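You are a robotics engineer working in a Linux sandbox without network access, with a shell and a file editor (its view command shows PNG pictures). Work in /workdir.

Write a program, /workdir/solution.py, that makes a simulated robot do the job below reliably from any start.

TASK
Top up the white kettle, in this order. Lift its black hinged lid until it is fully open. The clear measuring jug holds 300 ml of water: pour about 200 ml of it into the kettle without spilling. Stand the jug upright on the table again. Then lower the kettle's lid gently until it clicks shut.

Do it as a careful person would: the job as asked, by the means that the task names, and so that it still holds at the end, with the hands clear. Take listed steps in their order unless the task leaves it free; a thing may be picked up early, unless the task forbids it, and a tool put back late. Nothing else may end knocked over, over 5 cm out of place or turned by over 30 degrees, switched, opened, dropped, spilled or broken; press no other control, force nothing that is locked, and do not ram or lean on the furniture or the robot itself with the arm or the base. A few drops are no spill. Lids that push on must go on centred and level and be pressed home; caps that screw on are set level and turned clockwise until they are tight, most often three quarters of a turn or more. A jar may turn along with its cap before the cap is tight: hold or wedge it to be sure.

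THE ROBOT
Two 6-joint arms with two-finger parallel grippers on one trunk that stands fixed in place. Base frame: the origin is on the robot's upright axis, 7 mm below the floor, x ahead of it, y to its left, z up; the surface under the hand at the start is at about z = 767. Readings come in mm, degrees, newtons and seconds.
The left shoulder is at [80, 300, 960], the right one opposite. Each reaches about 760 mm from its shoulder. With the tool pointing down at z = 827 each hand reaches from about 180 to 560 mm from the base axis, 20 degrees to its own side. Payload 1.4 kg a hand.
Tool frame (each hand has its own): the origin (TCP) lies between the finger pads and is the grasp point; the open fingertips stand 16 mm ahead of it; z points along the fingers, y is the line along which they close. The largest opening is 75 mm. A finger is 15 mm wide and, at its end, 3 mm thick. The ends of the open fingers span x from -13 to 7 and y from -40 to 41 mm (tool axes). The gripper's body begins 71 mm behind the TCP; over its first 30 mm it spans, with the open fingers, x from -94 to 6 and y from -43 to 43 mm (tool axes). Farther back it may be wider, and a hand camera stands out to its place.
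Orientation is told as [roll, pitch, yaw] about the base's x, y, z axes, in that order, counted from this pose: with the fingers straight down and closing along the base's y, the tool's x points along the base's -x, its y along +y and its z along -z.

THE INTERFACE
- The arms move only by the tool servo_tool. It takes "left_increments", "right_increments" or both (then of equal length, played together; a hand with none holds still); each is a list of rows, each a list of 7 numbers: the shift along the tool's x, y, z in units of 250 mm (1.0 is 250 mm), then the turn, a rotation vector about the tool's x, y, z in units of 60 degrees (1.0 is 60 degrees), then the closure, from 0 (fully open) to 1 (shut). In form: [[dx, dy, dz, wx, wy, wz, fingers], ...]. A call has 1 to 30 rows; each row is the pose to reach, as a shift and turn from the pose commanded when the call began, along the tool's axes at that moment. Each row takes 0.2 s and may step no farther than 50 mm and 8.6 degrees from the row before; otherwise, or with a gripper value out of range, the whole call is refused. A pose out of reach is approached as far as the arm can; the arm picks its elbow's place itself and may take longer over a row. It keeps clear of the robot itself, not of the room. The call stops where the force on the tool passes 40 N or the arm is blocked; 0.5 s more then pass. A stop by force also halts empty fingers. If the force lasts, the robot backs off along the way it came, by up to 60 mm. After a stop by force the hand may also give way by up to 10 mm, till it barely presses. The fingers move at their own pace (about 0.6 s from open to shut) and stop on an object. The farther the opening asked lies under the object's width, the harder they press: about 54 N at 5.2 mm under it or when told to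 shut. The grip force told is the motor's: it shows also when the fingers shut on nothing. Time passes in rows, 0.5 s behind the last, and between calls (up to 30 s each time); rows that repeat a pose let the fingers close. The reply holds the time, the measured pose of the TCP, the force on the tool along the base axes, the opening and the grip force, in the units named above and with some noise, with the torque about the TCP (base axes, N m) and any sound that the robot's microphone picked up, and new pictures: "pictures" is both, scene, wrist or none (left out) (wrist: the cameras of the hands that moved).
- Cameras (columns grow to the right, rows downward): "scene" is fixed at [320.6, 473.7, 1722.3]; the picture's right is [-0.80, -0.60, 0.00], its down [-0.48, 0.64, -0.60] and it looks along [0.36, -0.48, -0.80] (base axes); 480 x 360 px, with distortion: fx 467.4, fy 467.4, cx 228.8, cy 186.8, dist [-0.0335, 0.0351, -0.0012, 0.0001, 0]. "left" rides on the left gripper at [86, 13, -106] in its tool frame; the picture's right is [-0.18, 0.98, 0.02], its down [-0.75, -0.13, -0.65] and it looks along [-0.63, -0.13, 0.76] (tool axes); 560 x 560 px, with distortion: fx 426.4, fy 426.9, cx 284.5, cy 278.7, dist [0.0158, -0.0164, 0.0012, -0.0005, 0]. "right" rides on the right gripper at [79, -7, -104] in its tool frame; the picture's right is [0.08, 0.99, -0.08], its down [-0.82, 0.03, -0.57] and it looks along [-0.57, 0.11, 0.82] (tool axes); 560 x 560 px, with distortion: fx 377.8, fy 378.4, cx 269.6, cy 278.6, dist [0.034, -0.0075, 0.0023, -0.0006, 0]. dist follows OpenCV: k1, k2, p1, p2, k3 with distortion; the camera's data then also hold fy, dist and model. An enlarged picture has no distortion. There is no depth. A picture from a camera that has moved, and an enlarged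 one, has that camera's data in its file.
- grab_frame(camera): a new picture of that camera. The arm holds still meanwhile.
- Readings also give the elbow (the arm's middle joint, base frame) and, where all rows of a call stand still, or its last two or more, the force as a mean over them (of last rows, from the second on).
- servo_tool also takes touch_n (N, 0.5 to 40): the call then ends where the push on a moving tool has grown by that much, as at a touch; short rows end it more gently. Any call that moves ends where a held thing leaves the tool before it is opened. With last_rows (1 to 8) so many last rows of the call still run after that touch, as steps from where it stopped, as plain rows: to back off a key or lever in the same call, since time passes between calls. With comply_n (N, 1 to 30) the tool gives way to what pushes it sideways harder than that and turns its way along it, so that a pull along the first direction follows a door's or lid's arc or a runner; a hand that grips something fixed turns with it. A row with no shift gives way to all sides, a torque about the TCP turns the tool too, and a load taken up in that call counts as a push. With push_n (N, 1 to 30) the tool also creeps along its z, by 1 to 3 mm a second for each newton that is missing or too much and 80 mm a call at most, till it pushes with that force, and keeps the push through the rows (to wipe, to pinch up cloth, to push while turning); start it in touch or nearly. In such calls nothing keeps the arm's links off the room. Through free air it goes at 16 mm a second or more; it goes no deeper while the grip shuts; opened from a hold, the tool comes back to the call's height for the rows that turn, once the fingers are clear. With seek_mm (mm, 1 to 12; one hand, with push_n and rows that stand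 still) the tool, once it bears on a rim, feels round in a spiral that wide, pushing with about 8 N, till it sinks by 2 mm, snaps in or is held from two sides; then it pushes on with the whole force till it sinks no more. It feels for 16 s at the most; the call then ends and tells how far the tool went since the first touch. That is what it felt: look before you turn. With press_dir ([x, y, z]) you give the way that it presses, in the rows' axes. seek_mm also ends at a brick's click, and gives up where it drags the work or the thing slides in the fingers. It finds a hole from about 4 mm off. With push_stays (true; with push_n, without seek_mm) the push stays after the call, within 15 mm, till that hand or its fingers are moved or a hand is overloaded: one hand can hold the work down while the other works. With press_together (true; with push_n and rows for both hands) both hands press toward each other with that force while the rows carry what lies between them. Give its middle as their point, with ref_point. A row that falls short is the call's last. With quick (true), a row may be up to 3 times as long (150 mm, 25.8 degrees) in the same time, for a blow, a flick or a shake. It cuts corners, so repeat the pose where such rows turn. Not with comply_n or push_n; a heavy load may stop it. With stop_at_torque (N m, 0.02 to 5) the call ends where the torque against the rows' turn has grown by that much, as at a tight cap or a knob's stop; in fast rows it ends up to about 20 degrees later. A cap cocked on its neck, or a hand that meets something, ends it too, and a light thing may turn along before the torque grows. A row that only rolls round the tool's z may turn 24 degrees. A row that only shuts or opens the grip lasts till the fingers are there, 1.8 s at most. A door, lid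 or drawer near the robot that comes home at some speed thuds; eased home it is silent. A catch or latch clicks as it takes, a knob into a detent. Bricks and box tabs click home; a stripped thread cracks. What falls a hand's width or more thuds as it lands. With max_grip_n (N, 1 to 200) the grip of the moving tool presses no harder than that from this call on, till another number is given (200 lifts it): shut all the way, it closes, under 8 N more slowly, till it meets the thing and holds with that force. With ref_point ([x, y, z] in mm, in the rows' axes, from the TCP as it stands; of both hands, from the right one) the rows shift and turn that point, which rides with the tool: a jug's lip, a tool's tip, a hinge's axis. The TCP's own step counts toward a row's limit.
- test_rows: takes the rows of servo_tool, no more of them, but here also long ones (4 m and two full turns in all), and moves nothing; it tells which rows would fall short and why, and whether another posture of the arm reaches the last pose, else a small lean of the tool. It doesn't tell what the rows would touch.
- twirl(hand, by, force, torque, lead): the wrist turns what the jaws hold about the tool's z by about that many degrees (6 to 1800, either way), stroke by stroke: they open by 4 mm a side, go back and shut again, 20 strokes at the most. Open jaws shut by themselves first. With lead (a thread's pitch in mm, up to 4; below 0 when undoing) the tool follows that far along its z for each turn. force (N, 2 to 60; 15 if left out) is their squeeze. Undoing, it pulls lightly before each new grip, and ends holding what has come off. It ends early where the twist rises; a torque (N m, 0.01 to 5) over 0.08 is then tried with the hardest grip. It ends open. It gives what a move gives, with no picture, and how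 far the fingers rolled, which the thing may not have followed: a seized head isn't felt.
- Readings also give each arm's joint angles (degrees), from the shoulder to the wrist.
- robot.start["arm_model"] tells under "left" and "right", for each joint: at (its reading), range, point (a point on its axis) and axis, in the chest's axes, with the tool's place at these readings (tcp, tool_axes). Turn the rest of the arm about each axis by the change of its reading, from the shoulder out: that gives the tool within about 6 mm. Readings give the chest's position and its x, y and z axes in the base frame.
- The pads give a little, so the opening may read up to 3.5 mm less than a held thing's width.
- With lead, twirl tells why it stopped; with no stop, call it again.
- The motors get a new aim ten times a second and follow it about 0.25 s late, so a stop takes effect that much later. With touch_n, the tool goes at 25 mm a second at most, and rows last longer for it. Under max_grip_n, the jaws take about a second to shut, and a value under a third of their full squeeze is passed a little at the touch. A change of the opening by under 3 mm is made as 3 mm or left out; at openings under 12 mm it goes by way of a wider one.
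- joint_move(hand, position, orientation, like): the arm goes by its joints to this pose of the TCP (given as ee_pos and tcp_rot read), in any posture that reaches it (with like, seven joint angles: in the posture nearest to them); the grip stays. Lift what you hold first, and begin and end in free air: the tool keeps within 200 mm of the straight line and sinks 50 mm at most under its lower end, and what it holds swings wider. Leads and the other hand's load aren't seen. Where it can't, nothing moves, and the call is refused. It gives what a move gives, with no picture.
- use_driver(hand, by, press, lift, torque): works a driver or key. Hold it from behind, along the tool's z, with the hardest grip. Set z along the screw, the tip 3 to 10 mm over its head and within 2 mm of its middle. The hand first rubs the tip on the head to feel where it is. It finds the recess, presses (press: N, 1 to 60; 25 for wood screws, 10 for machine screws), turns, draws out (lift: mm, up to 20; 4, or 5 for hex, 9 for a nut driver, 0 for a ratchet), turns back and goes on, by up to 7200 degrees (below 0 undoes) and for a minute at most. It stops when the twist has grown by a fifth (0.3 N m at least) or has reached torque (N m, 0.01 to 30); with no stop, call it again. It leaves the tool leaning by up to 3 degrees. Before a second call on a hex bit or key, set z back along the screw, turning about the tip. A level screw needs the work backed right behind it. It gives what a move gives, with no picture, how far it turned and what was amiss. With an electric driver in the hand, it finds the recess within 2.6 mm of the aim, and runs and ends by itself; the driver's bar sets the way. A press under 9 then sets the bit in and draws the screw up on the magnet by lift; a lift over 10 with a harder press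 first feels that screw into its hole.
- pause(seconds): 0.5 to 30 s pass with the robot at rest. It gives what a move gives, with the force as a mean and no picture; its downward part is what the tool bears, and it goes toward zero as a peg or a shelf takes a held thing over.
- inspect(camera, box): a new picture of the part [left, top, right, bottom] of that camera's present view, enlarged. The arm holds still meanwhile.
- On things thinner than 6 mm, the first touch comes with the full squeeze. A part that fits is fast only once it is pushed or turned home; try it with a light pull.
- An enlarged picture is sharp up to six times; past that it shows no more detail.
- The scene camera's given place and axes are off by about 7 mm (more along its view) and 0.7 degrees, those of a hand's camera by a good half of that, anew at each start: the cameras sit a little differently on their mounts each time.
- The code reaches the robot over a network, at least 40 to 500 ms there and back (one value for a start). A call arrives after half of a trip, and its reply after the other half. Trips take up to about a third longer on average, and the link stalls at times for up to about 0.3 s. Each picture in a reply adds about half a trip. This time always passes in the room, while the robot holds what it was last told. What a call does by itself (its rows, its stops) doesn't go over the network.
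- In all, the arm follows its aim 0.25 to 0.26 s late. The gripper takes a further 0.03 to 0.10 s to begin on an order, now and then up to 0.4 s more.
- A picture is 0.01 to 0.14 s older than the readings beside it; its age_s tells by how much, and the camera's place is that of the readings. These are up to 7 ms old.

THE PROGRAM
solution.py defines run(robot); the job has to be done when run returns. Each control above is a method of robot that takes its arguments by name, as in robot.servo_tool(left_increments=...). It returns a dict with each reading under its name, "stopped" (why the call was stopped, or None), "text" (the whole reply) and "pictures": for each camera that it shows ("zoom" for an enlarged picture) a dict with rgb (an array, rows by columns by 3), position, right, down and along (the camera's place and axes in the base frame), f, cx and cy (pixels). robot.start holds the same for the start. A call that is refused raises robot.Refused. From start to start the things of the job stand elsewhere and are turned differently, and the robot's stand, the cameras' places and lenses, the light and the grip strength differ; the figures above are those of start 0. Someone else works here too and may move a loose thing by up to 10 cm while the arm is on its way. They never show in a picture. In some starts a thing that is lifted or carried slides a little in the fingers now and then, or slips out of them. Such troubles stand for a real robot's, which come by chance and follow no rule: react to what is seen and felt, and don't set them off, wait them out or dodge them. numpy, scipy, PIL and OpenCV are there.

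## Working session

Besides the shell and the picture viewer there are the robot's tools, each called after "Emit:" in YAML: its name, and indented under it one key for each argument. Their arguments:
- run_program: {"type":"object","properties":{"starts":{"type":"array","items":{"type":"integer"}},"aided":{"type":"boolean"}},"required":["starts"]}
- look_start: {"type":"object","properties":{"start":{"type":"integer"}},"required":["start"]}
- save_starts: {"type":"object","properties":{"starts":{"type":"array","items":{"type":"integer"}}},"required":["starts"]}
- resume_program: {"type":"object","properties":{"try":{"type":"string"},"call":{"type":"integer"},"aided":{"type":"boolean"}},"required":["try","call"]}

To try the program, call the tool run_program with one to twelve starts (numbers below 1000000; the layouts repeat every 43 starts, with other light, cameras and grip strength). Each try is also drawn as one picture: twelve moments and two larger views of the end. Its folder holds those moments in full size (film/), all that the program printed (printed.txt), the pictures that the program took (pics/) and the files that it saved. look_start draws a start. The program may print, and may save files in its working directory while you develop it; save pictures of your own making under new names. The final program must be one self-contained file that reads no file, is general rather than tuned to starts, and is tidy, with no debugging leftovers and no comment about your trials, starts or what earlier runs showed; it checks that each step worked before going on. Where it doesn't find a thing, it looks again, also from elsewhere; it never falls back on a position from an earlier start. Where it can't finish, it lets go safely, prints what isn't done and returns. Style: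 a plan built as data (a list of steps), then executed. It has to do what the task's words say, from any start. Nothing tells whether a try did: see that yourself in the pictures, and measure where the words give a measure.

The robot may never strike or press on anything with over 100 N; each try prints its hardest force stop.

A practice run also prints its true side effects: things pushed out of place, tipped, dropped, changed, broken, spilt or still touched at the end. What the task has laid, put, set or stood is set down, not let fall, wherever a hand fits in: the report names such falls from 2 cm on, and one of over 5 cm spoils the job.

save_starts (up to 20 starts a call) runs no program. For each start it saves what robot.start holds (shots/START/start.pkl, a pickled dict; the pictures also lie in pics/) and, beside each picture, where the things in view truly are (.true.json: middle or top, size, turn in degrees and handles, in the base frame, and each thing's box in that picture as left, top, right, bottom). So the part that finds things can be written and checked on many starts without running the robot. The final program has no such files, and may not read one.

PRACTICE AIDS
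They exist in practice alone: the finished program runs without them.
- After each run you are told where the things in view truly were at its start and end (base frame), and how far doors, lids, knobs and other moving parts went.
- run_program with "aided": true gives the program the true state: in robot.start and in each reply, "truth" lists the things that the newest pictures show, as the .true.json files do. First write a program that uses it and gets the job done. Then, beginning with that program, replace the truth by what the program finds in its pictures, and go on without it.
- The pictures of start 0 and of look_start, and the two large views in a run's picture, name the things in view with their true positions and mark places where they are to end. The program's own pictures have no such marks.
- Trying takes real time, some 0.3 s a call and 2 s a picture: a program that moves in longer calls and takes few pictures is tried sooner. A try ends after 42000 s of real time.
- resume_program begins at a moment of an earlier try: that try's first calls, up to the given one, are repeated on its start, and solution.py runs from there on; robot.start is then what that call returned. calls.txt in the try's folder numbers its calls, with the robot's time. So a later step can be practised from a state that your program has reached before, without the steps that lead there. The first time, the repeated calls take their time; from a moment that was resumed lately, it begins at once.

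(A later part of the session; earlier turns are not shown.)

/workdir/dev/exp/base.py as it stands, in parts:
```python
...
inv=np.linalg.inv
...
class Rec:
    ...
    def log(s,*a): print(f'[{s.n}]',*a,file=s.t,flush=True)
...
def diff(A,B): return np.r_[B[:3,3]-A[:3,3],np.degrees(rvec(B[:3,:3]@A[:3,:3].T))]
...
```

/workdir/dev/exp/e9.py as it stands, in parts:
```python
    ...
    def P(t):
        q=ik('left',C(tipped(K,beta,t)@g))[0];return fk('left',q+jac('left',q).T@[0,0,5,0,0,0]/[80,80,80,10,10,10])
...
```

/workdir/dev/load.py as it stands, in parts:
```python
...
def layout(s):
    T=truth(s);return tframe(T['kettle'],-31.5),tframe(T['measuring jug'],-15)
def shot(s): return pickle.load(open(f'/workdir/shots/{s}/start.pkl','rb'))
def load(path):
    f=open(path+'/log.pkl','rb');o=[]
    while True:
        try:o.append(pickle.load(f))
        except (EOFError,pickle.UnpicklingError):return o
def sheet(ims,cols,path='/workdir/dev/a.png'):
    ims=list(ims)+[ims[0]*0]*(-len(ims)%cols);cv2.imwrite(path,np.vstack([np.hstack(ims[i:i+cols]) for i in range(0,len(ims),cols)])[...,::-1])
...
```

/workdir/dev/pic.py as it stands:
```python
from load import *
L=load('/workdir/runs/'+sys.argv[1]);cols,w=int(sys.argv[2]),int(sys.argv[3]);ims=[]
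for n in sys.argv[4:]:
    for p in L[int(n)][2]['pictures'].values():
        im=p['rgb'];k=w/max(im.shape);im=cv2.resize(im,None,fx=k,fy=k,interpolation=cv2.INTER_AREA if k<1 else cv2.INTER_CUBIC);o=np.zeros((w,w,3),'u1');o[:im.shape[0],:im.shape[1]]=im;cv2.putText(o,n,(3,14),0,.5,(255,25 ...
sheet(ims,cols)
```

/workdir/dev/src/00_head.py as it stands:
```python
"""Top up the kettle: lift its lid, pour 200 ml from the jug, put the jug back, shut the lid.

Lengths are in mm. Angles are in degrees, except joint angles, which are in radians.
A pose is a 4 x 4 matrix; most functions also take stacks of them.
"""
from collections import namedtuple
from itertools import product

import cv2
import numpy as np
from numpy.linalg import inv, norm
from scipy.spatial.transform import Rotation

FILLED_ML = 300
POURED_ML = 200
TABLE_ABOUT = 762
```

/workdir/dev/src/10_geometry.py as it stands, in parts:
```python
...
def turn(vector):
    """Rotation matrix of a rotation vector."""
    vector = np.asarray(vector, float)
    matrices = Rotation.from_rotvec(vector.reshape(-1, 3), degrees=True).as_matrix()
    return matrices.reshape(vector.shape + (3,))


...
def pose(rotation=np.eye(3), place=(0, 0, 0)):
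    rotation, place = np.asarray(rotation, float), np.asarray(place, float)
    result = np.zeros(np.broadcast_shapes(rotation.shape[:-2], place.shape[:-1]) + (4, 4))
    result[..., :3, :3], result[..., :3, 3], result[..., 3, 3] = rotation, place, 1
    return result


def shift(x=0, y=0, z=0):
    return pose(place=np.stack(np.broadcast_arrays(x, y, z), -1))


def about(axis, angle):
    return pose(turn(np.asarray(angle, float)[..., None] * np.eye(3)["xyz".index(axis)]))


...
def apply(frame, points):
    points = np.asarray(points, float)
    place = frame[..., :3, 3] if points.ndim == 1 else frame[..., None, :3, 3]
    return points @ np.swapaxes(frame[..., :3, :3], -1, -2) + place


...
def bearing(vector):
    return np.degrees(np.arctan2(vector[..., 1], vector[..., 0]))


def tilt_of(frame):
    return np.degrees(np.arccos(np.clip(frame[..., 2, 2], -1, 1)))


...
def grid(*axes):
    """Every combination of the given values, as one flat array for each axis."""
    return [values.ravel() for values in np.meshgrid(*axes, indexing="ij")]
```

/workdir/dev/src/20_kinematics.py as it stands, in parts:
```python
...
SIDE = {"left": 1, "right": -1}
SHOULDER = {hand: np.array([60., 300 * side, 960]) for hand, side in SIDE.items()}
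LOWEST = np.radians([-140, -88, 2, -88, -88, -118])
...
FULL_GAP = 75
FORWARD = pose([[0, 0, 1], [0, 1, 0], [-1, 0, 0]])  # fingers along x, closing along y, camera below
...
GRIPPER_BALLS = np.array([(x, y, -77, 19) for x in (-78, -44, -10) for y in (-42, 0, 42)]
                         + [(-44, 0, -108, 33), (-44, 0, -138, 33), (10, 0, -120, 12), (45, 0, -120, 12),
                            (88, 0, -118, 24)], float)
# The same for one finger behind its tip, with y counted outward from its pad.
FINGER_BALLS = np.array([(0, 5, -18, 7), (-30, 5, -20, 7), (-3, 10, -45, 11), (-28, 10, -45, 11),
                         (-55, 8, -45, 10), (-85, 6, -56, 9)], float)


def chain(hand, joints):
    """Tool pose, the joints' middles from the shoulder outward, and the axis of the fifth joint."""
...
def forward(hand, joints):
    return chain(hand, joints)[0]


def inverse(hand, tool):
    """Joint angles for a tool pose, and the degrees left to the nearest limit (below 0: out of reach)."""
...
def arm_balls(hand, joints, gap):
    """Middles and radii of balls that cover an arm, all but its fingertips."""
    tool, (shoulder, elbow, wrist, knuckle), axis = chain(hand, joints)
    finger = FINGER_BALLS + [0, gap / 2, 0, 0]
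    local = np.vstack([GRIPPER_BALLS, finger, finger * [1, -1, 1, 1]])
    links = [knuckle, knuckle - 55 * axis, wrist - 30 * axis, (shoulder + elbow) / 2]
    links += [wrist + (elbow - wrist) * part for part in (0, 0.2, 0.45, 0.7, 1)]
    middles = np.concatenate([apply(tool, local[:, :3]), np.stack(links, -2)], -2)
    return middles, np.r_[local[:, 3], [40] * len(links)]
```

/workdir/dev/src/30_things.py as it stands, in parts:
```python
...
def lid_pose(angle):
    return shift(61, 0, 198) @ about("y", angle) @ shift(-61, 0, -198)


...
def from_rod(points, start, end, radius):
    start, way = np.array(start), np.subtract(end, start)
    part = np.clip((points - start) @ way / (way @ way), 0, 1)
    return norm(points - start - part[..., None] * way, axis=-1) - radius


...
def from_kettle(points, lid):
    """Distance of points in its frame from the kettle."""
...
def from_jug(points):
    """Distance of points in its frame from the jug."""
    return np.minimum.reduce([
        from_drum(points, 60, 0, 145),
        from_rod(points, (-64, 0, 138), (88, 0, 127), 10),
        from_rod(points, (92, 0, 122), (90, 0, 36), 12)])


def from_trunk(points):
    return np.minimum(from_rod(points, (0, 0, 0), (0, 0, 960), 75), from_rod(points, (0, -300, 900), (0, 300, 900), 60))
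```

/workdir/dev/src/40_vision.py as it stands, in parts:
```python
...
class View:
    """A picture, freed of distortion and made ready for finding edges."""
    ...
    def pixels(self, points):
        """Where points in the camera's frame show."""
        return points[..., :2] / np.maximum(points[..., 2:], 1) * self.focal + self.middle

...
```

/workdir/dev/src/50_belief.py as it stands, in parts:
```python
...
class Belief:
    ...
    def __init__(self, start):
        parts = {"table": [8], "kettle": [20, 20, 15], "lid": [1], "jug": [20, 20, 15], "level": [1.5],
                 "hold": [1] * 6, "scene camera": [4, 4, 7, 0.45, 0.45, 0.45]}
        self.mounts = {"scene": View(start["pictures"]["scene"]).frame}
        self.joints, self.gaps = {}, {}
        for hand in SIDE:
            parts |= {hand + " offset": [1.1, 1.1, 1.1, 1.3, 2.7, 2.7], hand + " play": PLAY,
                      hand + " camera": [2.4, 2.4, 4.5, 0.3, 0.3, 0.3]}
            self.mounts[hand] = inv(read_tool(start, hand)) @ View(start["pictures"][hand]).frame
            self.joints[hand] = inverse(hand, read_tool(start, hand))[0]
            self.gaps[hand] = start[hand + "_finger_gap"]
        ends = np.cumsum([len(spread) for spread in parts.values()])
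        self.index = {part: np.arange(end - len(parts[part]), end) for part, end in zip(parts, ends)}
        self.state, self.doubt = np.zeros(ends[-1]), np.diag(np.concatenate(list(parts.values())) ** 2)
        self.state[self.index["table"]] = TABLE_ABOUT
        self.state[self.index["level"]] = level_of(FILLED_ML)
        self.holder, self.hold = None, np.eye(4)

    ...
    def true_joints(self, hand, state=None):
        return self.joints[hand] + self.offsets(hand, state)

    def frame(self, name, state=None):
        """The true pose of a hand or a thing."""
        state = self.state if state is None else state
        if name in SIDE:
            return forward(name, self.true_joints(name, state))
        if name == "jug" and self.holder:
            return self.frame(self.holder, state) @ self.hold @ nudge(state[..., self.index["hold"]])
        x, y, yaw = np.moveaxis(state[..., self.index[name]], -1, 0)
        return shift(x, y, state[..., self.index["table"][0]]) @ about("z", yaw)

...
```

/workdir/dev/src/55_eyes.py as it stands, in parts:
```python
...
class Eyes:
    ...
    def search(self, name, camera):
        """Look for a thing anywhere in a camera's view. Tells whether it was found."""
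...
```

```bash
cd /workdir/dev && wc -l src/* && python - <<'E'
p='src/50_belief.py';s=open(p).read()
s=s.replace('start["left_ee_pos"][2] - 122','TABLE_ABOUT').replace('"table": [15]','"table": [8]')
open(p,'w').write(s)
p='src/00_head.py';s=open(p).read()
if 'TABLE_ABOUT' not in s: open(p,'a').write('TABLE_ABOUT = 762\n')
E
tail -5 src/00_head.py; cat > z.py <<'E'
from load import *
L=load('/workdir/runs/014_start31')
for n,(k,a,r) in enumerate(L):
    x={k:v for k,v in r.items() if k not in L[0][2] and k!='truth' and 'allow' not in k and 'mean' not in k}
    if x and k=='servo_tool':print(n,x)
print(open('/workdir/runs/014_start31/log.txt').read()[-2600:])
E
python z.py; python pic.py 014_start31 4 380 7 8 9 11 13 15 17 18
```

```text
   15 src/00_head.py
   74 src/10_geometry.py
   73 src/20_kinematics.py
   67 src/30_things.py
  137 src/35_outlines.py
  123 src/40_vision.py
  114 src/50_belief.py
  119 src/55_eyes.py
  722 total
from scipy.spatial.transform import Rotation

FILLED_ML = 300
POURED_ML = 200
TABLE_ABOUT = 762
[1] left t 4.6 at [ 254.4  306.8 1185.6] lag [-0.9 -0.8 -0.3 -0.1  0.3  0.3] F [0.6, 0.3, -0.5] gap 75.1 0.1 None {}
[2] right t 9.2 at [ 254.4 -307.8 1185.8] lag [-0.9 -0.2 -0.1  0.3  0.4 -0.3] F [0.7, -1.8, 0.5] gap 75.1 0.0 None {}
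[2] (array([-0.5,  0.1,  1.8,  0.5,  0.2,  1.2]), np.float64(43.45879102393112)) [[   0.1    0.7    0.7  492.3]
 [   1.     0.1   -0.2  157.8]
 [  -0.2    0.7   -0.7 1041.6]
 [   0.     0.     0.     1. ]]
[3] left t 11.6 at [ 490.8  160.5 1082.1] lag [-1.5  2.7  0.5 -0.   0.1 -0.3] F [-0.1, 1.4, 0.7] gap 75.1 0.0 None {}
[4] left t 13.0 at [ 493.   158.6 1044.9] lag [ 0.7  0.8  3.3 -0.2 -0.2 -0.3] F [2.3, -1.0, 1.7] gap 75.1 0.1 None {}
[4] fit [-2.  -3.  -2.6 -1.5  0.5 -2.6] 0.6445945217408917
[5] left t 15.3 at [ 520.1  156.3 1011.6] lag [-0.4 -1.5  6.  -0.1 -0.7  0.2] F [-0.2, -0.7, 2.1] gap 75.1 0.1 None {}
[5] fit [-0.3 -5.8 -4.5 -1.5  0.2 -0.9] 0.5892093831142663
[6] left t 17.7 at [ 530.8  154.9 1001.5] lag [ 5.6 -2.8 25.5 -1.  -3.7 -0.1] F [-1.8, 0.6, 4.4] gap 74.8 0.0 None {}
[7] -52 180 45 [(-0.0, [569.0, 164.0, 968.0], None), (None, [597.0, 167.0, 867.0], 0)]
[8] left t 19.8 at [546.4 157.5 993.2] lag [ 3.3 -2.4 17.2 -0.9 -3.1  0.1] F [-3.9, 0.5, -0.5] gap 74.8 0.1 None {}
[9] -34 180 45 [(-0.0, [570.0, 164.0, 968.0], None), (None, [597.0, 167.0, 867.0], 0)]
[10] left t 22.2 at [544.9 155.6 995.8] lag [ 8.6 -3.5 17.6 -1.3 -3.  -0.1] F [2.1, -1.9, 3.2] gap 74.8 0.1 None {}
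[11] -34 180 35 [(0.6, [570.0, 164.0, 968.0], None), (None, [597.0, 167.0, 867.0], 0)]
[12] left t 24.4 at [ 538.4  154.9 1002.7] lag [ 9.  -3.3 20.7 -1.8 -3.4 -0.3] F [5.5, -1.1, 1.6] gap 74.8 0.1 None {}
[13] -34 183 25 [(3.4, [570.0, 164.0, 971.0], None), (None, [597.0, 167.0, 867.0], 0)]
[14] left t 26.9 at [ 527.2  155.1 1009. ] lag [ 4.9 -2.2 24.3 -2.  -3.8 -0.4] F [-0.2, 0.5, 5.0] gap 74.8 0.0 None {}
[15] -34 186 15 [(6.3, [570.0, 164.0, 974.0], None), (None, [597.0, 167.0, 867.0], 0)]
Traceback (most recent call last):
  File "/workdir/dev/pic.py", line 4, in <module>
    for p in L[int(n)][2]['pictures'].values():
             ~^^^^^^^^
IndexError: list index out of range
```

View /workdir/dev/a.png

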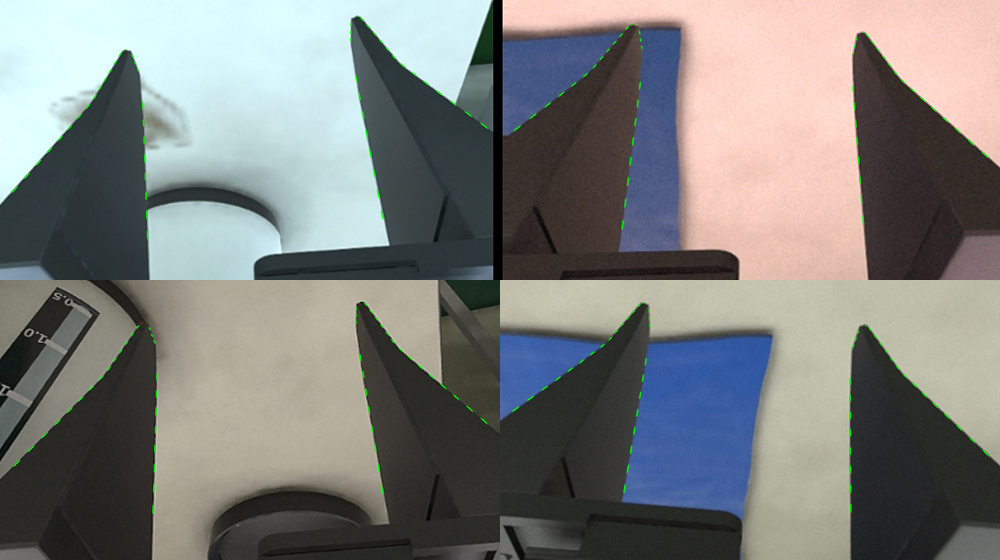

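```bash
cd /workdir/dev && python pic.py 014_start31 4 330 5 6 8 14 7 9 11 15
```

```text
(no output)
```

View /workdir/dev/a.png

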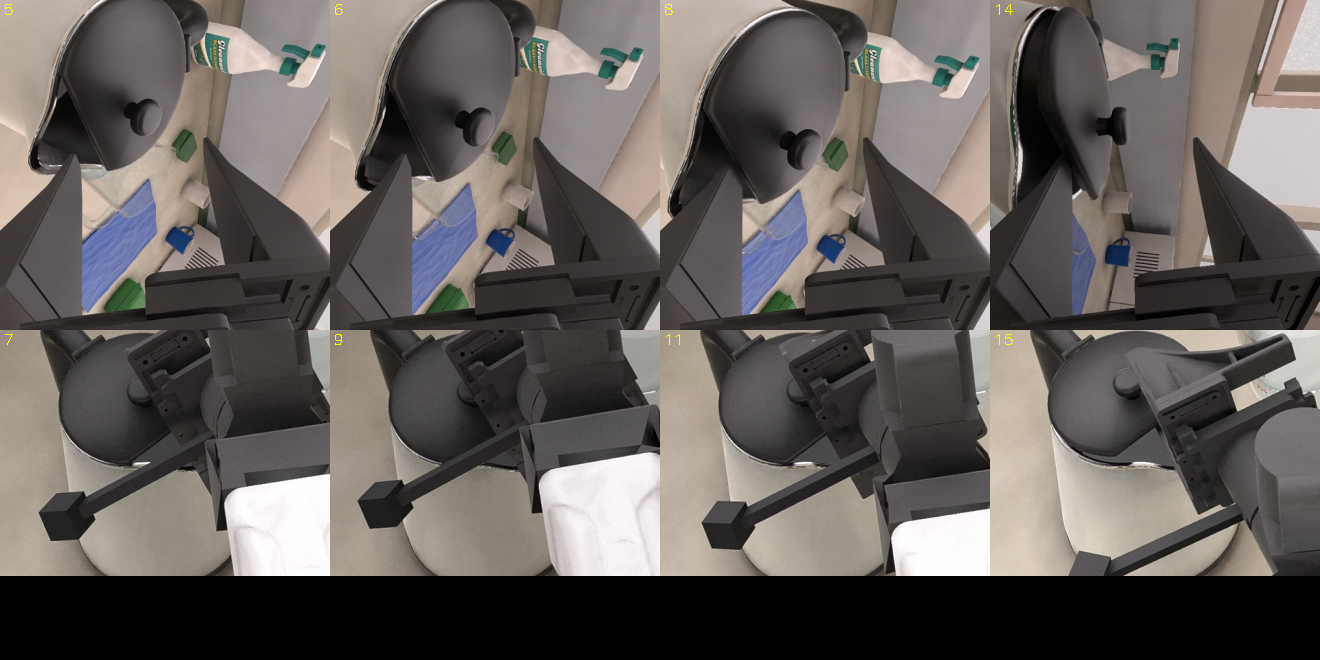

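```bash
cd /workdir/dev && python - <<'E'
p='src/20_kinematics.py';s=open(p).read()
s=s.replace('''# The same for one finger behind its tip, with y counted outward from its pad.
FINGER_BALLS = np.array([(0, 5, -18, 7), (-30, 5, -20, 7), (-3, 10, -45, 11), (-28, 10, -45, 11),
                         (-55, 8, -45, 10), (-85, 6, -56, 9)], float)
''','''# The same for one finger, with y counted outward from its pad.
FINGER_BALLS = np.array([(-1, 2, 8, 7), (-14, 3, -5, 7), (0, 5, -18, 7), (-30, 5, -20, 7), (-3, 10, -45, 11),
                         (-28, 10, -45, 11), (-55, 8, -45, 10), (-85, 6, -56, 9)], float)
TOUCHING_BALLS = 10  # so many of an arm's balls, from the first on, may touch what it works on
''')
s=s.replace('''that cover an arm, all but its fingertips."""''','''that cover an arm, from its fingertips on."""')
s=s.replace('np.vstack([GRIPPER_BALLS, finger, finger * [1, -1, 1, 1]])','np.vstack([np.stack([finger, finger * [1, -1, 1, 1]], 1).reshape(-1, 4), GRIPPER_BALLS])')
open(p,'w').write(s)
E
cat > src/60_room.py <<'E'
# ---------------------------------------------------------------- keeping clear


class Room(namedtuple("Room", "kettle lid jug hold arms")):
    """What the arms must keep clear of. Hold is the jug's pose in the tool frame while it is carried, else None."""

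    @classmethod
    def of(cls, belief):
        hold = inv(belief.frame(belief.holder)) @ belief.frame("jug") if belief.holder else None
        arms = {hand: chain(hand, belief.true_joints(hand)) for hand in SIDE}
        return cls(belief.frame("kettle"), belief["lid"], belief.stand("jug"), hold, arms)

    def from_unknown(self, points):
        """How far points are from where other things may stand: behind and beside the kettle and the jug."""
        flat, kettle, jug = points[..., :2], self.kettle[:2, 3], self.jug[:2, 3]
        left, right = (SHOULDER[hand][:2] for hand in SIDE)
        lanes = [(left, right, 420), (left, kettle, 290), (right, kettle, 290),
                 (left, jug, 165), (right, jug, 165), (kettle, jug, 165)]
        return np.maximum.reduce([points[..., 2] - self.kettle[2, 3] - 280] + [-from_rod(flat, *lane) for lane in lanes])

    def from_other_arm(self, hand, points):
        tool, (_, *links) = self.arms[OTHER[hand]]
        links += [apply(tool, (-20, 0, -40)), apply(tool, (70, 0, -118))]
        return np.minimum.reduce([from_rod(points, start, end, 65) for start, end in zip(links, links[1:])])

    def clearance(self, hand, joints, gap, touched=None):
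        """The least distance of an arm and its load from anything, but for its fingers from the thing touched."""
        middles, radii = arm_balls(hand, joints, gap)
        from_table = middles[..., 2] - self.kettle[2, 3] - radii
        if self.hold is not None:
            load = apply(forward(hand, joints) @ self.hold, JUG_BALLS[:, :3])
            middles, radii = np.concatenate([middles, load], -2), np.r_[radii, JUG_BALLS[:, 3]]
            if touched != "table":
                from_table = middles[..., 2] - self.kettle[2, 3] - radii
        apart = {"kettle": from_kettle(apply(inv(self.kettle), middles), self.lid), "trunk": from_trunk(middles),
                 "arm": self.from_other_arm(hand, middles), "unknown": self.from_unknown(middles)}
        if self.hold is None:
            apart["jug"] = from_jug(apply(inv(self.jug), middles))
        if touched in apart:
            apart[touched][..., :TOUCHING_BALLS] = np.inf
            apart[touched][..., :2 * len(FINGER_BALLS) + len(GRIPPER_BALLS)] += 12  # the hand is guided by sight here
        return np.minimum((np.minimum.reduce(list(apart.values())) - radii).min(-1), from_table.min(-1))

    def strain(self, hand, tools, gap, touched=None):
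        """How tight each of some paths (rows of tool poses) is: 0 if roomy, infinite if it can't be done."""
        joints, spare = inverse(hand, tools)
        spare, clear = spare.min(-1), np.zeros(len(tools))
        fit = spare > 1
        if fit.any():
            room = self._replace(hold=self.hold[fit]) if np.ndim(self.hold) > 2 else self
            clear[fit] = room.clearance(hand, joints[fit], gap, touched).min(-1)
        return np.where(clear > 3, (np.maximum(16 - spare, 0) / 6) ** 2 + (np.maximum(22 - clear, 0) / 9) ** 2, np.inf)

    def route(self, hand, start, end, gap):
        """Joint angles to pass through on a free way, with a carried jug tipped too little to spill."""
        random = np.random.default_rng(0)
        least = np.minimum(self.clearance(hand, np.array([start, end]), gap) - 3, 30)
        ends = forward(hand, np.array([start, end]))
        for stops, count, roomy in ((0, 1, 30), (1, 300, 30), (2, 600, 25), (2, 1500, 12)):
            part = np.sort(random.random((count, stops, 1)), 1)
            aside = random.normal([-40, 0, 50, 0, 0, 0], [70, 70, 60, 12, 12, 12], (count, stops, 6))
            aside *= random.uniform(0.3, 1.5, (count, 1, 1))
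            stop = pose(place=aside[..., :3]) @ forward(hand, start + part * (end - start)) @ pose(turn(aside[..., 3:]))
            joints, spare = inverse(hand, stop)
            ways = np.concatenate([np.tile(start, (count, 1, 1)), joints, np.tile(end, (count, 1, 1))], 1)
            ways = ways[(spare > 6).all(1)]
            for way in sorted(ways, key=lambda way: norm(np.diff(way, axis=0), axis=1).sum()):
                steps = np.linspace(way[:-1], way[1:], 24).reshape(-1, 6)
                tools = forward(hand, steps)
                wanted = np.minimum((least + 0.15 * norm(tools[:, None, :3, 3] - ends[:, :3, 3], axis=-1)).min(1), roomy)
                upright = self.hold is None or tilt_of(tools @ self.hold).max() < max(tilt_of(ends @ self.hold).max() + 4, 30)
                if upright and (self.clearance(hand, steps, gap) >= wanted).all():
                    return way[1:]
        raise Setback(f"the {hand} arm finds no free way")
E
cat > src/62_ways.py <<'E'
# ---------------------------------------------------------------- ways to work the lid and the jug

Way = namedtuple("Way", "cost hand choice")


def best_way(ways, what):
    way = min(ways, key=lambda way: way.cost, default=Way(np.inf, None, None))
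    if np.isinf(way.cost):
        raise Setback(f"no arm reaches {what}")
    return way


def cheapest(hand, costs, *choices):
    return Way(costs.min(), hand, [choice[costs.argmin()] for choice in choices])


def fork(heading, side, tip, slope, gap):
    """Tool pose in the kettle's frame with one finger above the other, and the lower one's tip at a point."""
    return (pose(place=tip) @ about("y", slope) @ about("z", heading) @ FORWARD @ about("z", 90 * side)
            @ shift(-1, side * gap / 2, -16))


def fork_on_lid(heading, side, angles, gap):
    """Tool poses with the lower finger under the lid's front edge."""
    angles = np.asarray(angles, float)
    return fork(heading, side, apply(lid_pose(angles), (-26, 0, 192)), 15 + 0.3 * angles, gap)


def fork_ways(room):
    swing, side = (values[:, None] for values in grid(np.arange(-60, 16, 5), [1, -1]))
    heading = swing * side
    paths = np.concatenate([fork(heading, side, [(-75, 0, 230), (-34, 0, 180)], 45, FULL_GAP),
                            fork_on_lid(heading, side, [0, 45, 92], FULL_GAP),
                            shift(z=40) @ fork_on_lid(heading, side, [LID_OPEN], 30)], 1)
    for hand in SIDE:
        strain = room._replace(lid=0).strain(hand, room.kettle @ paths, FULL_GAP, "kettle")
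        yield cheapest(hand, strain + ((swing[:, 0] + 18) / 25) ** 2, heading[:, 0], side[:, 0])


def on_knob(heading, slope):
    """Tool pose in the lid's frame that takes the knob from two sides."""
    return shift(*KNOB) @ about("z", heading) @ about("y", slope) @ FORWARD @ shift(4, 0, -4)


def knob_ways(room, twist):
    heading, slope = grid(np.arange(0, 360, 10), [25, 30, 37, 45, 55, 70])
    grips = about("z", [0, twist / 2, twist]) @ on_knob(heading, slope)[:, None]
    paths = room.kettle @ np.concatenate([grips, shift(z=35) @ grips], 1)
    for hand in SIDE:
        yield cheapest(hand, room.strain(hand, paths, 55, "kettle") + (70 - slope) / 40, heading, slope)


def pinch(around, lean, flip):
    """Tool pose in the jug's frame with one finger inside its wall and one outside."""
    slant = about("x", lean * flip) @ about("z", 90 * flip) @ about("y", 180)
    return about("z", around) @ shift(57, 0, 145) @ about("y", 3) @ shift(z=-18) @ slant


PINCHES = grid(np.r_[-130:-39:10, 40:131:10], np.arange(-30, 61, 15), [1, -1])


def tipped(heading, tilt):
    """Pose in the kettle's frame of the jug as it pours toward a heading."""
    tilt = np.asarray(tilt, float)
    aim = -18 - 14 * np.sin(np.radians(heading)) ** 2  # from the side, the jug must pass before the open lid
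    back, high = np.interp(tilt, [35, 50], [60, 10]), np.interp(tilt, [35, 50, 75], [240, 242, 224])
    return shift(aim) @ about("z", heading + 180) @ shift(back, 0, high) @ about("y", -tilt) @ shift(*-LIP)


def pouring_costs(room, hand, grips):
    """For each grip on the jug: the strain of its best pour, and that pour's heading."""
    headings = np.arange(-100, 101, 10)
    which, heading = grid(np.arange(len(grips)), headings)
    paths = room.kettle @ tipped(heading[:, None], [35, 50, 64, 78]) @ grips[which, None]
    costs = room._replace(lid=LID_OPEN, hold=inv(grips[which, None])).strain(hand, paths, 4) + (heading / 120) ** 4
    costs = costs.reshape(len(grips), -1)
    return costs.min(1), headings[costs.argmin(1)]


def picking_costs(room, hand, jug, grips):
    return room._replace(jug=jug).strain(hand, shift(z=[0, 55]) @ jug @ grips[:, None], PINCH_GAP, "jug")
E
cat >> src/00_head.py <<'E'
PINCH_GAP = 40


class Setback(Exception):
    """A step didn't work out."""
E
python - <<'E'
p='src/20_kinematics.py';s=open(p).read()
s=s.replace('SHOULDER = {','OTHER = {"left": "right", "right": "left"}\nSHOULDER = {');open(p,'w').write(s)
p='src/50_belief.py';s=open(p).read()
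s=s.replace('''        x, y, yaw = np.moveaxis''','''        return self.stand(name, state)

    def stand(self, name, state=None):
        """The pose in which a thing stands, or last stood, on the table."""
        state = self.state if state is None else state
        x, y, yaw = np.moveaxis''');open(p,'w').write(s)
E
cat > t5.py <<'E'
from load import *
G=pinch(*PINCHES);t0=time.time()
REST={h:np.radians([-10*s,-40,95,75,0,70*s]) for h,s in SIDE.items()}
f=lambda x:'%.1f'%x if x<99 else '-'
for s in range(43):
    K,J=layout(s);R=Room(K,0,J,None,{h:chain(h,REST[h]) for h in SIDE});o=[]
    w=min(fork_ways(R),key=lambda w:w.cost);o.append('fork %s %s'%(f(w.cost),w.choice[0]));w=min(knob_ways(R,0),key=lambda w:w.cost);o.append('knob %s'%f(w.cost))
    for h in SIDE:
        p,hd=pouring_costs(R,h,G);ok=p<99;d=picking_costs(R,h,J,G)+p
        tr=min((picking_costs(R,h,J@about('z',y),G[ok])+p[ok]).min() for y in range(0,360,20)) if ok.any() else np.inf
        o.append('| %s %s %s %s'%(h[0],f(p.min()),f(tr),f(d.min())))
    print(s,int(bearing(K[:3,0])),*o)
print(time.time()-t0)
E
python t5.py
```

```text
  File "<stdin>", line 10
    s=s.replace('''that cover an arm, all but its fingertips."""''','''that cover an arm, from its fingertips on."""')
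                                                                    ^
SyntaxError: unterminated triple-quoted string literal (detected at line 12)
Traceback (most recent call last):
  File "/workdir/dev/t5.py", line 7, in <module>
    w=min(fork_ways(R),key=lambda w:w.cost);o.append('fork %s %s'%(f(w.cost),w.choice[0]));w=min(knob_ways(R,0),key=lambda w:w.cost);o.append('knob %s'%f(w.cost))
                                                                                             ~~~^^^^^^^^^^^^^^^^^^^^^^^^^^^^^^^^^^^^
  File "/workdir/dev/src/62_ways.py", line 50, in knob_ways
    yield cheapest(hand, room.strain(hand, paths, 55, "kettle") + (70 - slope) / 40, heading, slope)
                         ~~~~~~~~~~~^^^^^^^^^^^^^^^^^^^^^^^^^^^
  File "/workdir/dev/src/60_room.py", line 51, in strain
    clear[fit] = room.clearance(hand, joints[fit], gap, touched).min(-1)
                 ~~~~~~~~~~~~~~^^^^^^^^^^^^^^^^^^^^^^^^^^^^^^^^^
  File "/workdir/dev/src/60_room.py", line 36, in clearance
    "arm": self.from_other_arm(hand, middles), "unknown": self.from_unknown(middles)}
           ~~~~~~~~~~~~~~~~~~~^^^^^^^^^^^^^^^
  File "/workdir/dev/src/60_room.py", line 22, in from_other_arm
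    tool, (_, *links) = self.arms[OTHER[hand]]
    ^^^^^^^^^^^^^^^^^
ValueError: too many values to unpack (expected 2)
```

```bash
cd /workdir/dev && cat > ed.py <<'E'
"""usage: python ed.py <<'E'  with blocks: @@ file / old / == / new"""
import sys,glob,re
for blk in re.split(r'^@@ ',sys.stdin.read(),flags=re.M)[1:]:
    head,body=blk.split('\n',1);f,*fn=head.split();p,=glob.glob(f'/workdir/dev/src/{f}*');s=open(p).read()
    if fn:  # replace a whole def/class by name
        m,=re.finditer(r'^( *)(?:def|class) '+fn[0]+r'\b',s,flags=re.M);e=re.compile(r'\n+(?= {0,%d}[^ \n])|\n*\Z'%len(m[1])).search(s,m.end())
        body=body.rstrip('\n');s=s[:m.start()]+body+s[e.start() if body else e.end():]
    else:
        old,new=re.split(r'\n==\n?',body,maxsplit=1);new=new[:-1] if new.endswith('\n') else new
        if s.count(old)!=1:print('FAILED',s.count(old),f,old[:70]);continue
        s=s.replace(old,new)
    open(p,'w').write(s)
E
python ed.py <<'E'
@@ 20
# The same for one finger behind its tip, with y counted outward from its pad.
FINGER_BALLS = np.array([(0, 5, -18, 7), (-30, 5, -20, 7), (-3, 10, -45, 11), (-28, 10, -45, 11),
                         (-55, 8, -45, 10), (-85, 6, -56, 9)], float)
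==
# The same for one finger, with y counted outward from its pad.
FINGER_BALLS = np.array([(-1, 2, 8, 7), (-14, 3, -5, 7), (0, 5, -18, 7), (-30, 5, -20, 7), (-3, 10, -45, 11),
                         (-28, 10, -45, 11), (-55, 8, -45, 10), (-85, 6, -56, 9)], float)
TOUCHING_BALLS = 10  # so many of an arm's balls, from the first on, may touch what it works on
@@ 20
all but its fingertips.
==
from its fingertips on.
@@ 20
np.vstack([GRIPPER_BALLS, finger, finger * [1, -1, 1, 1]])
==
np.vstack([np.stack([finger, finger * [1, -1, 1, 1]], 1).reshape(-1, 4), GRIPPER_BALLS])
@@ 60
tool, (_, *links) = 
==
tool, (_, *links), _ = 
E
python t5.py
```

```text
0 -31 fork - -60 knob 0.9 | l 0.6 - - | r - - -
1 -129 fork 4.5 55 knob 0.0 | l 0.1 0.1 - | r - - -
2 -23 fork 1.2 45 knob 0.6 | l 0.1 0.1 0.1 | r 0.0 0.0 1.2
3 -57 fork 0.5 35 knob 0.6 | l 0.2 0.2 - | r 3.7 3.7 -
4 -82 fork 0.2 20 knob 0.0 | l 0.0 0.0 0.0 | r - - -
5 -105 fork 2.0 40 knob 0.0 | l 0.0 0.0 0.0 | r - - -
6 139 fork - -60 knob 0.6 | l - - - | r - - -
7 -177 fork - -60 knob 0.6 | l - - - | r - - -
8 97 fork 0.9 -40 knob 0.4 | l 0.4 - - | r 0.5 0.5 -
9 130 fork - -60 knob 0.6 | l 6.5 - - | r - - -
10 95 fork 0.1 -20 knob 0.4 | l 0.0 - - | r 0.0 0.0 -
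11 35 fork 0.0 -15 knob 0.0 | l 0.0 - - | r 0.0 0.0 0.1
12 -51 fork 0.0 15 knob 0.4 | l 0.0 0.0 - | r 0.2 0.2 -
13 -80 fork 0.2 25 knob 0.4 | l 0.6 - - | r - - -
14 -104 fork 0.7 25 knob 0.0 | l 0.0 0.0 6.8 | r - - -
15 119 fork 5.9 -60 knob 0.8 | l - - - | r 3.4 3.4 3.6
16 142 fork - -60 knob 0.6 | l - - - | r - - -
17 101 fork 2.5 -55 knob 0.4 | l 0.0 - - | r 2.5 2.5 -
18 111 fork 1.6 -50 knob 0.4 | l 1.8 1.8 - | r 1.3 1.3 6.5
19 15 fork 0.0 -15 knob 0.0 | l 0.0 - - | r 0.0 0.0 0.0
20 96 fork 1.0 -40 knob 0.0 | l 0.0 0.0 - | r 0.0 0.0 -
21 -78 fork 0.0 15 knob 0.0 | l 0.0 - - | r - - -
22 56 fork 0.2 -25 knob 0.4 | l 0.0 0.0 - | r 0.1 0.1 -
23 62 fork 0.3 -30 knob 0.6 | l 4.5 4.5 - | r 0.5 0.5 0.5
24 160 fork - -60 knob 0.8 | l - - - | r - - -
25 17 fork 0.0 15 knob 0.3 | l 0.0 - - | r 0.0 0.0 0.0
26 -106 fork 0.8 40 knob 0.4 | l 0.6 0.7 - | r - - -
27 -3 fork 0.1 -20 knob 0.4 | l 0.0 0.4 - | r 0.0 0.0 0.0
28 -133 fork - -60 knob 0.0 | l 0.1 0.1 0.1 | r - - -
29 -38 fork 0.0 15 knob 0.0 | l 0.0 0.0 - | r 1.3 1.3 -
30 88 fork 2.1 -50 knob 0.4 | l 0.0 - - | r 0.6 0.6 -
31 7 fork 0.0 -15 knob 0.4 | l 0.0 0.0 0.1 | r 0.0 0.0 -
32 -24 fork 0.5 15 knob 0.4 | l 0.1 0.1 - | r 0.0 0.0 0.0
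33 1 fork 0.0 -15 knob 0.0 | l 0.0 0.0 0.0 | r 0.1 0.1 -
34 -174 fork - -60 knob 0.6 | l - - - | r - - -
35 -149 fork - -60 knob 0.8 | l - - - | r - - -
36 89 fork 0.3 -30 knob 0.6 | l 2.1 - - | r 0.2 0.2 0.2
37 115 fork 5.4 -60 knob 0.4 | l 0.0 - - | r 4.1 4.1 -
38 -18 fork 0.0 15 knob 0.0 | l 0.0 - - | r 0.3 2.0 -
39 -3 fork - -60 knob 0.6 | l 0.1 4.2 - | r - - -
40 -15 fork 0.0 -15 knob 0.4 | l 0.0 0.0 0.1 | r 0.0 0.0 0.0
41 -178 fork - -60 knob 0.6 | l 4.5 - - | r - - -
42 65 fork 0.1 -20 knob 0.4 | l 0.0 0.0 0.0 | r 0.3 0.3 -
7.710787534713745
```

```bash
cd /workdir/dev && cat > z.py <<'E'
from load import *
G=pinch(*PINCHES)
REST={h:np.radians([-10*s,-40,95,75,0,70*s]) for h,s in SIDE.items()}
ims=[]
for s in (0,6,7,9,13,16,17,21,24,34,35,37,38,39,41,15):
    K,J=layout(s);R=Room(K,0,J,None,{h:chain(h,REST[h]) for h in SIDE})
    print(s,K[:2,3].round(),J[:2,3].round(),int(bearing(J[:3,0])),[(int(norm((K[:3,3]-SHOULDER[h])[:2])),int(norm((J[:3,3]-SHOULDER[h])[:2])),round(float(picking_costs(R,h,J,G).min()),1)) for h in SIDE])
    V=View(shot(s)['pictures']['scene']);y,x=np.meshgrid(np.arange(500,-600,-3.2),np.arange(1000,200,-3.2));P=V.pixels(apply(inv(V.frame),np.stack([x,y,0*x+K[2,3]],-1)))
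    im=cv2.remap(V.rgb,P.astype('f4'),None,1);cv2.putText(im,str(s),(3,16),0,.6,(255,255,0))
    for F,r in((K,80),(J,50)):cv2.circle(im,(int((500-F[1,3])/3.2),int((1000-F[0,3])/3.2)),int(r/3.2),(255,0,0))
    ims.append(im)
sheet(ims,4)
print(sorted((int(min(norm((layout(s)[1][:3,3]-SHOULDER[h])[:2]) for h in SIDE)),s) for s in range(43))[-12:])
E
python z.py
```

```text
0 [695. 215.] [736. -85.] -86 [(640, 777, inf), (817, 709, inf)]
6 [591. 155.] [565. -87.] 85 [(550, 635, 0.0), (699, 547, 0.0)]
7 [624. 301.] [753. -82.] 33 [(564, 791, inf), (824, 726, inf)]
9 [591. 165.] [724. -79.] -99 [(548, 764, inf), (705, 700, 0.1)]
13 [575. 255.] [740. -78.] 117 [(516, 778, inf), (756, 715, inf)]
16 [581.  99.] [359. -96.] 31 [(558, 496, 0.0), (655, 362, 0.0)]
17 [548. 220.] [ 581. -199.] 155 [(494, 721, inf), (713, 530, 0.0)]
21 [447. 170.] [717.   1.] 61 [(408, 721, inf), (608, 722, inf)]
24 [622.  83.] [ 615. -157.] 124 [(601, 719, inf), (679, 573, 0.0)]
34 [629. 274.] [494.  31.] -46 [(569, 510, 0.0), (808, 545, 0.0)]
35 [ 661. -271.] [ 500. -604.] 158 [(828, 1005, inf), (601, 534, 0.0)]
37 [540. 226.] [ 647. -139.] 165 [(485, 733, inf), (712, 609, 0.0)]
38 [463. 241.] [ 746. -126.] 102 [(407, 807, inf), (674, 707, inf)]
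39 [662. 266.] [ 604. -166.] -29 [(602, 715, 3.6), (825, 560, 0.0)]
41 [587. 186.] [ 606. -159.] 48 [(539, 713, inf), (717, 563, 0.0)]
15 [609.  99.] [ 558. -222.] -12 [(584, 721, inf), (678, 504, 0.0)]
[(573, 24), (581, 28), (585, 1), (605, 29), (609, 37), (620, 31), (700, 9), (707, 38), (709, 0), (715, 13), (721, 21), (726, 7)]
```

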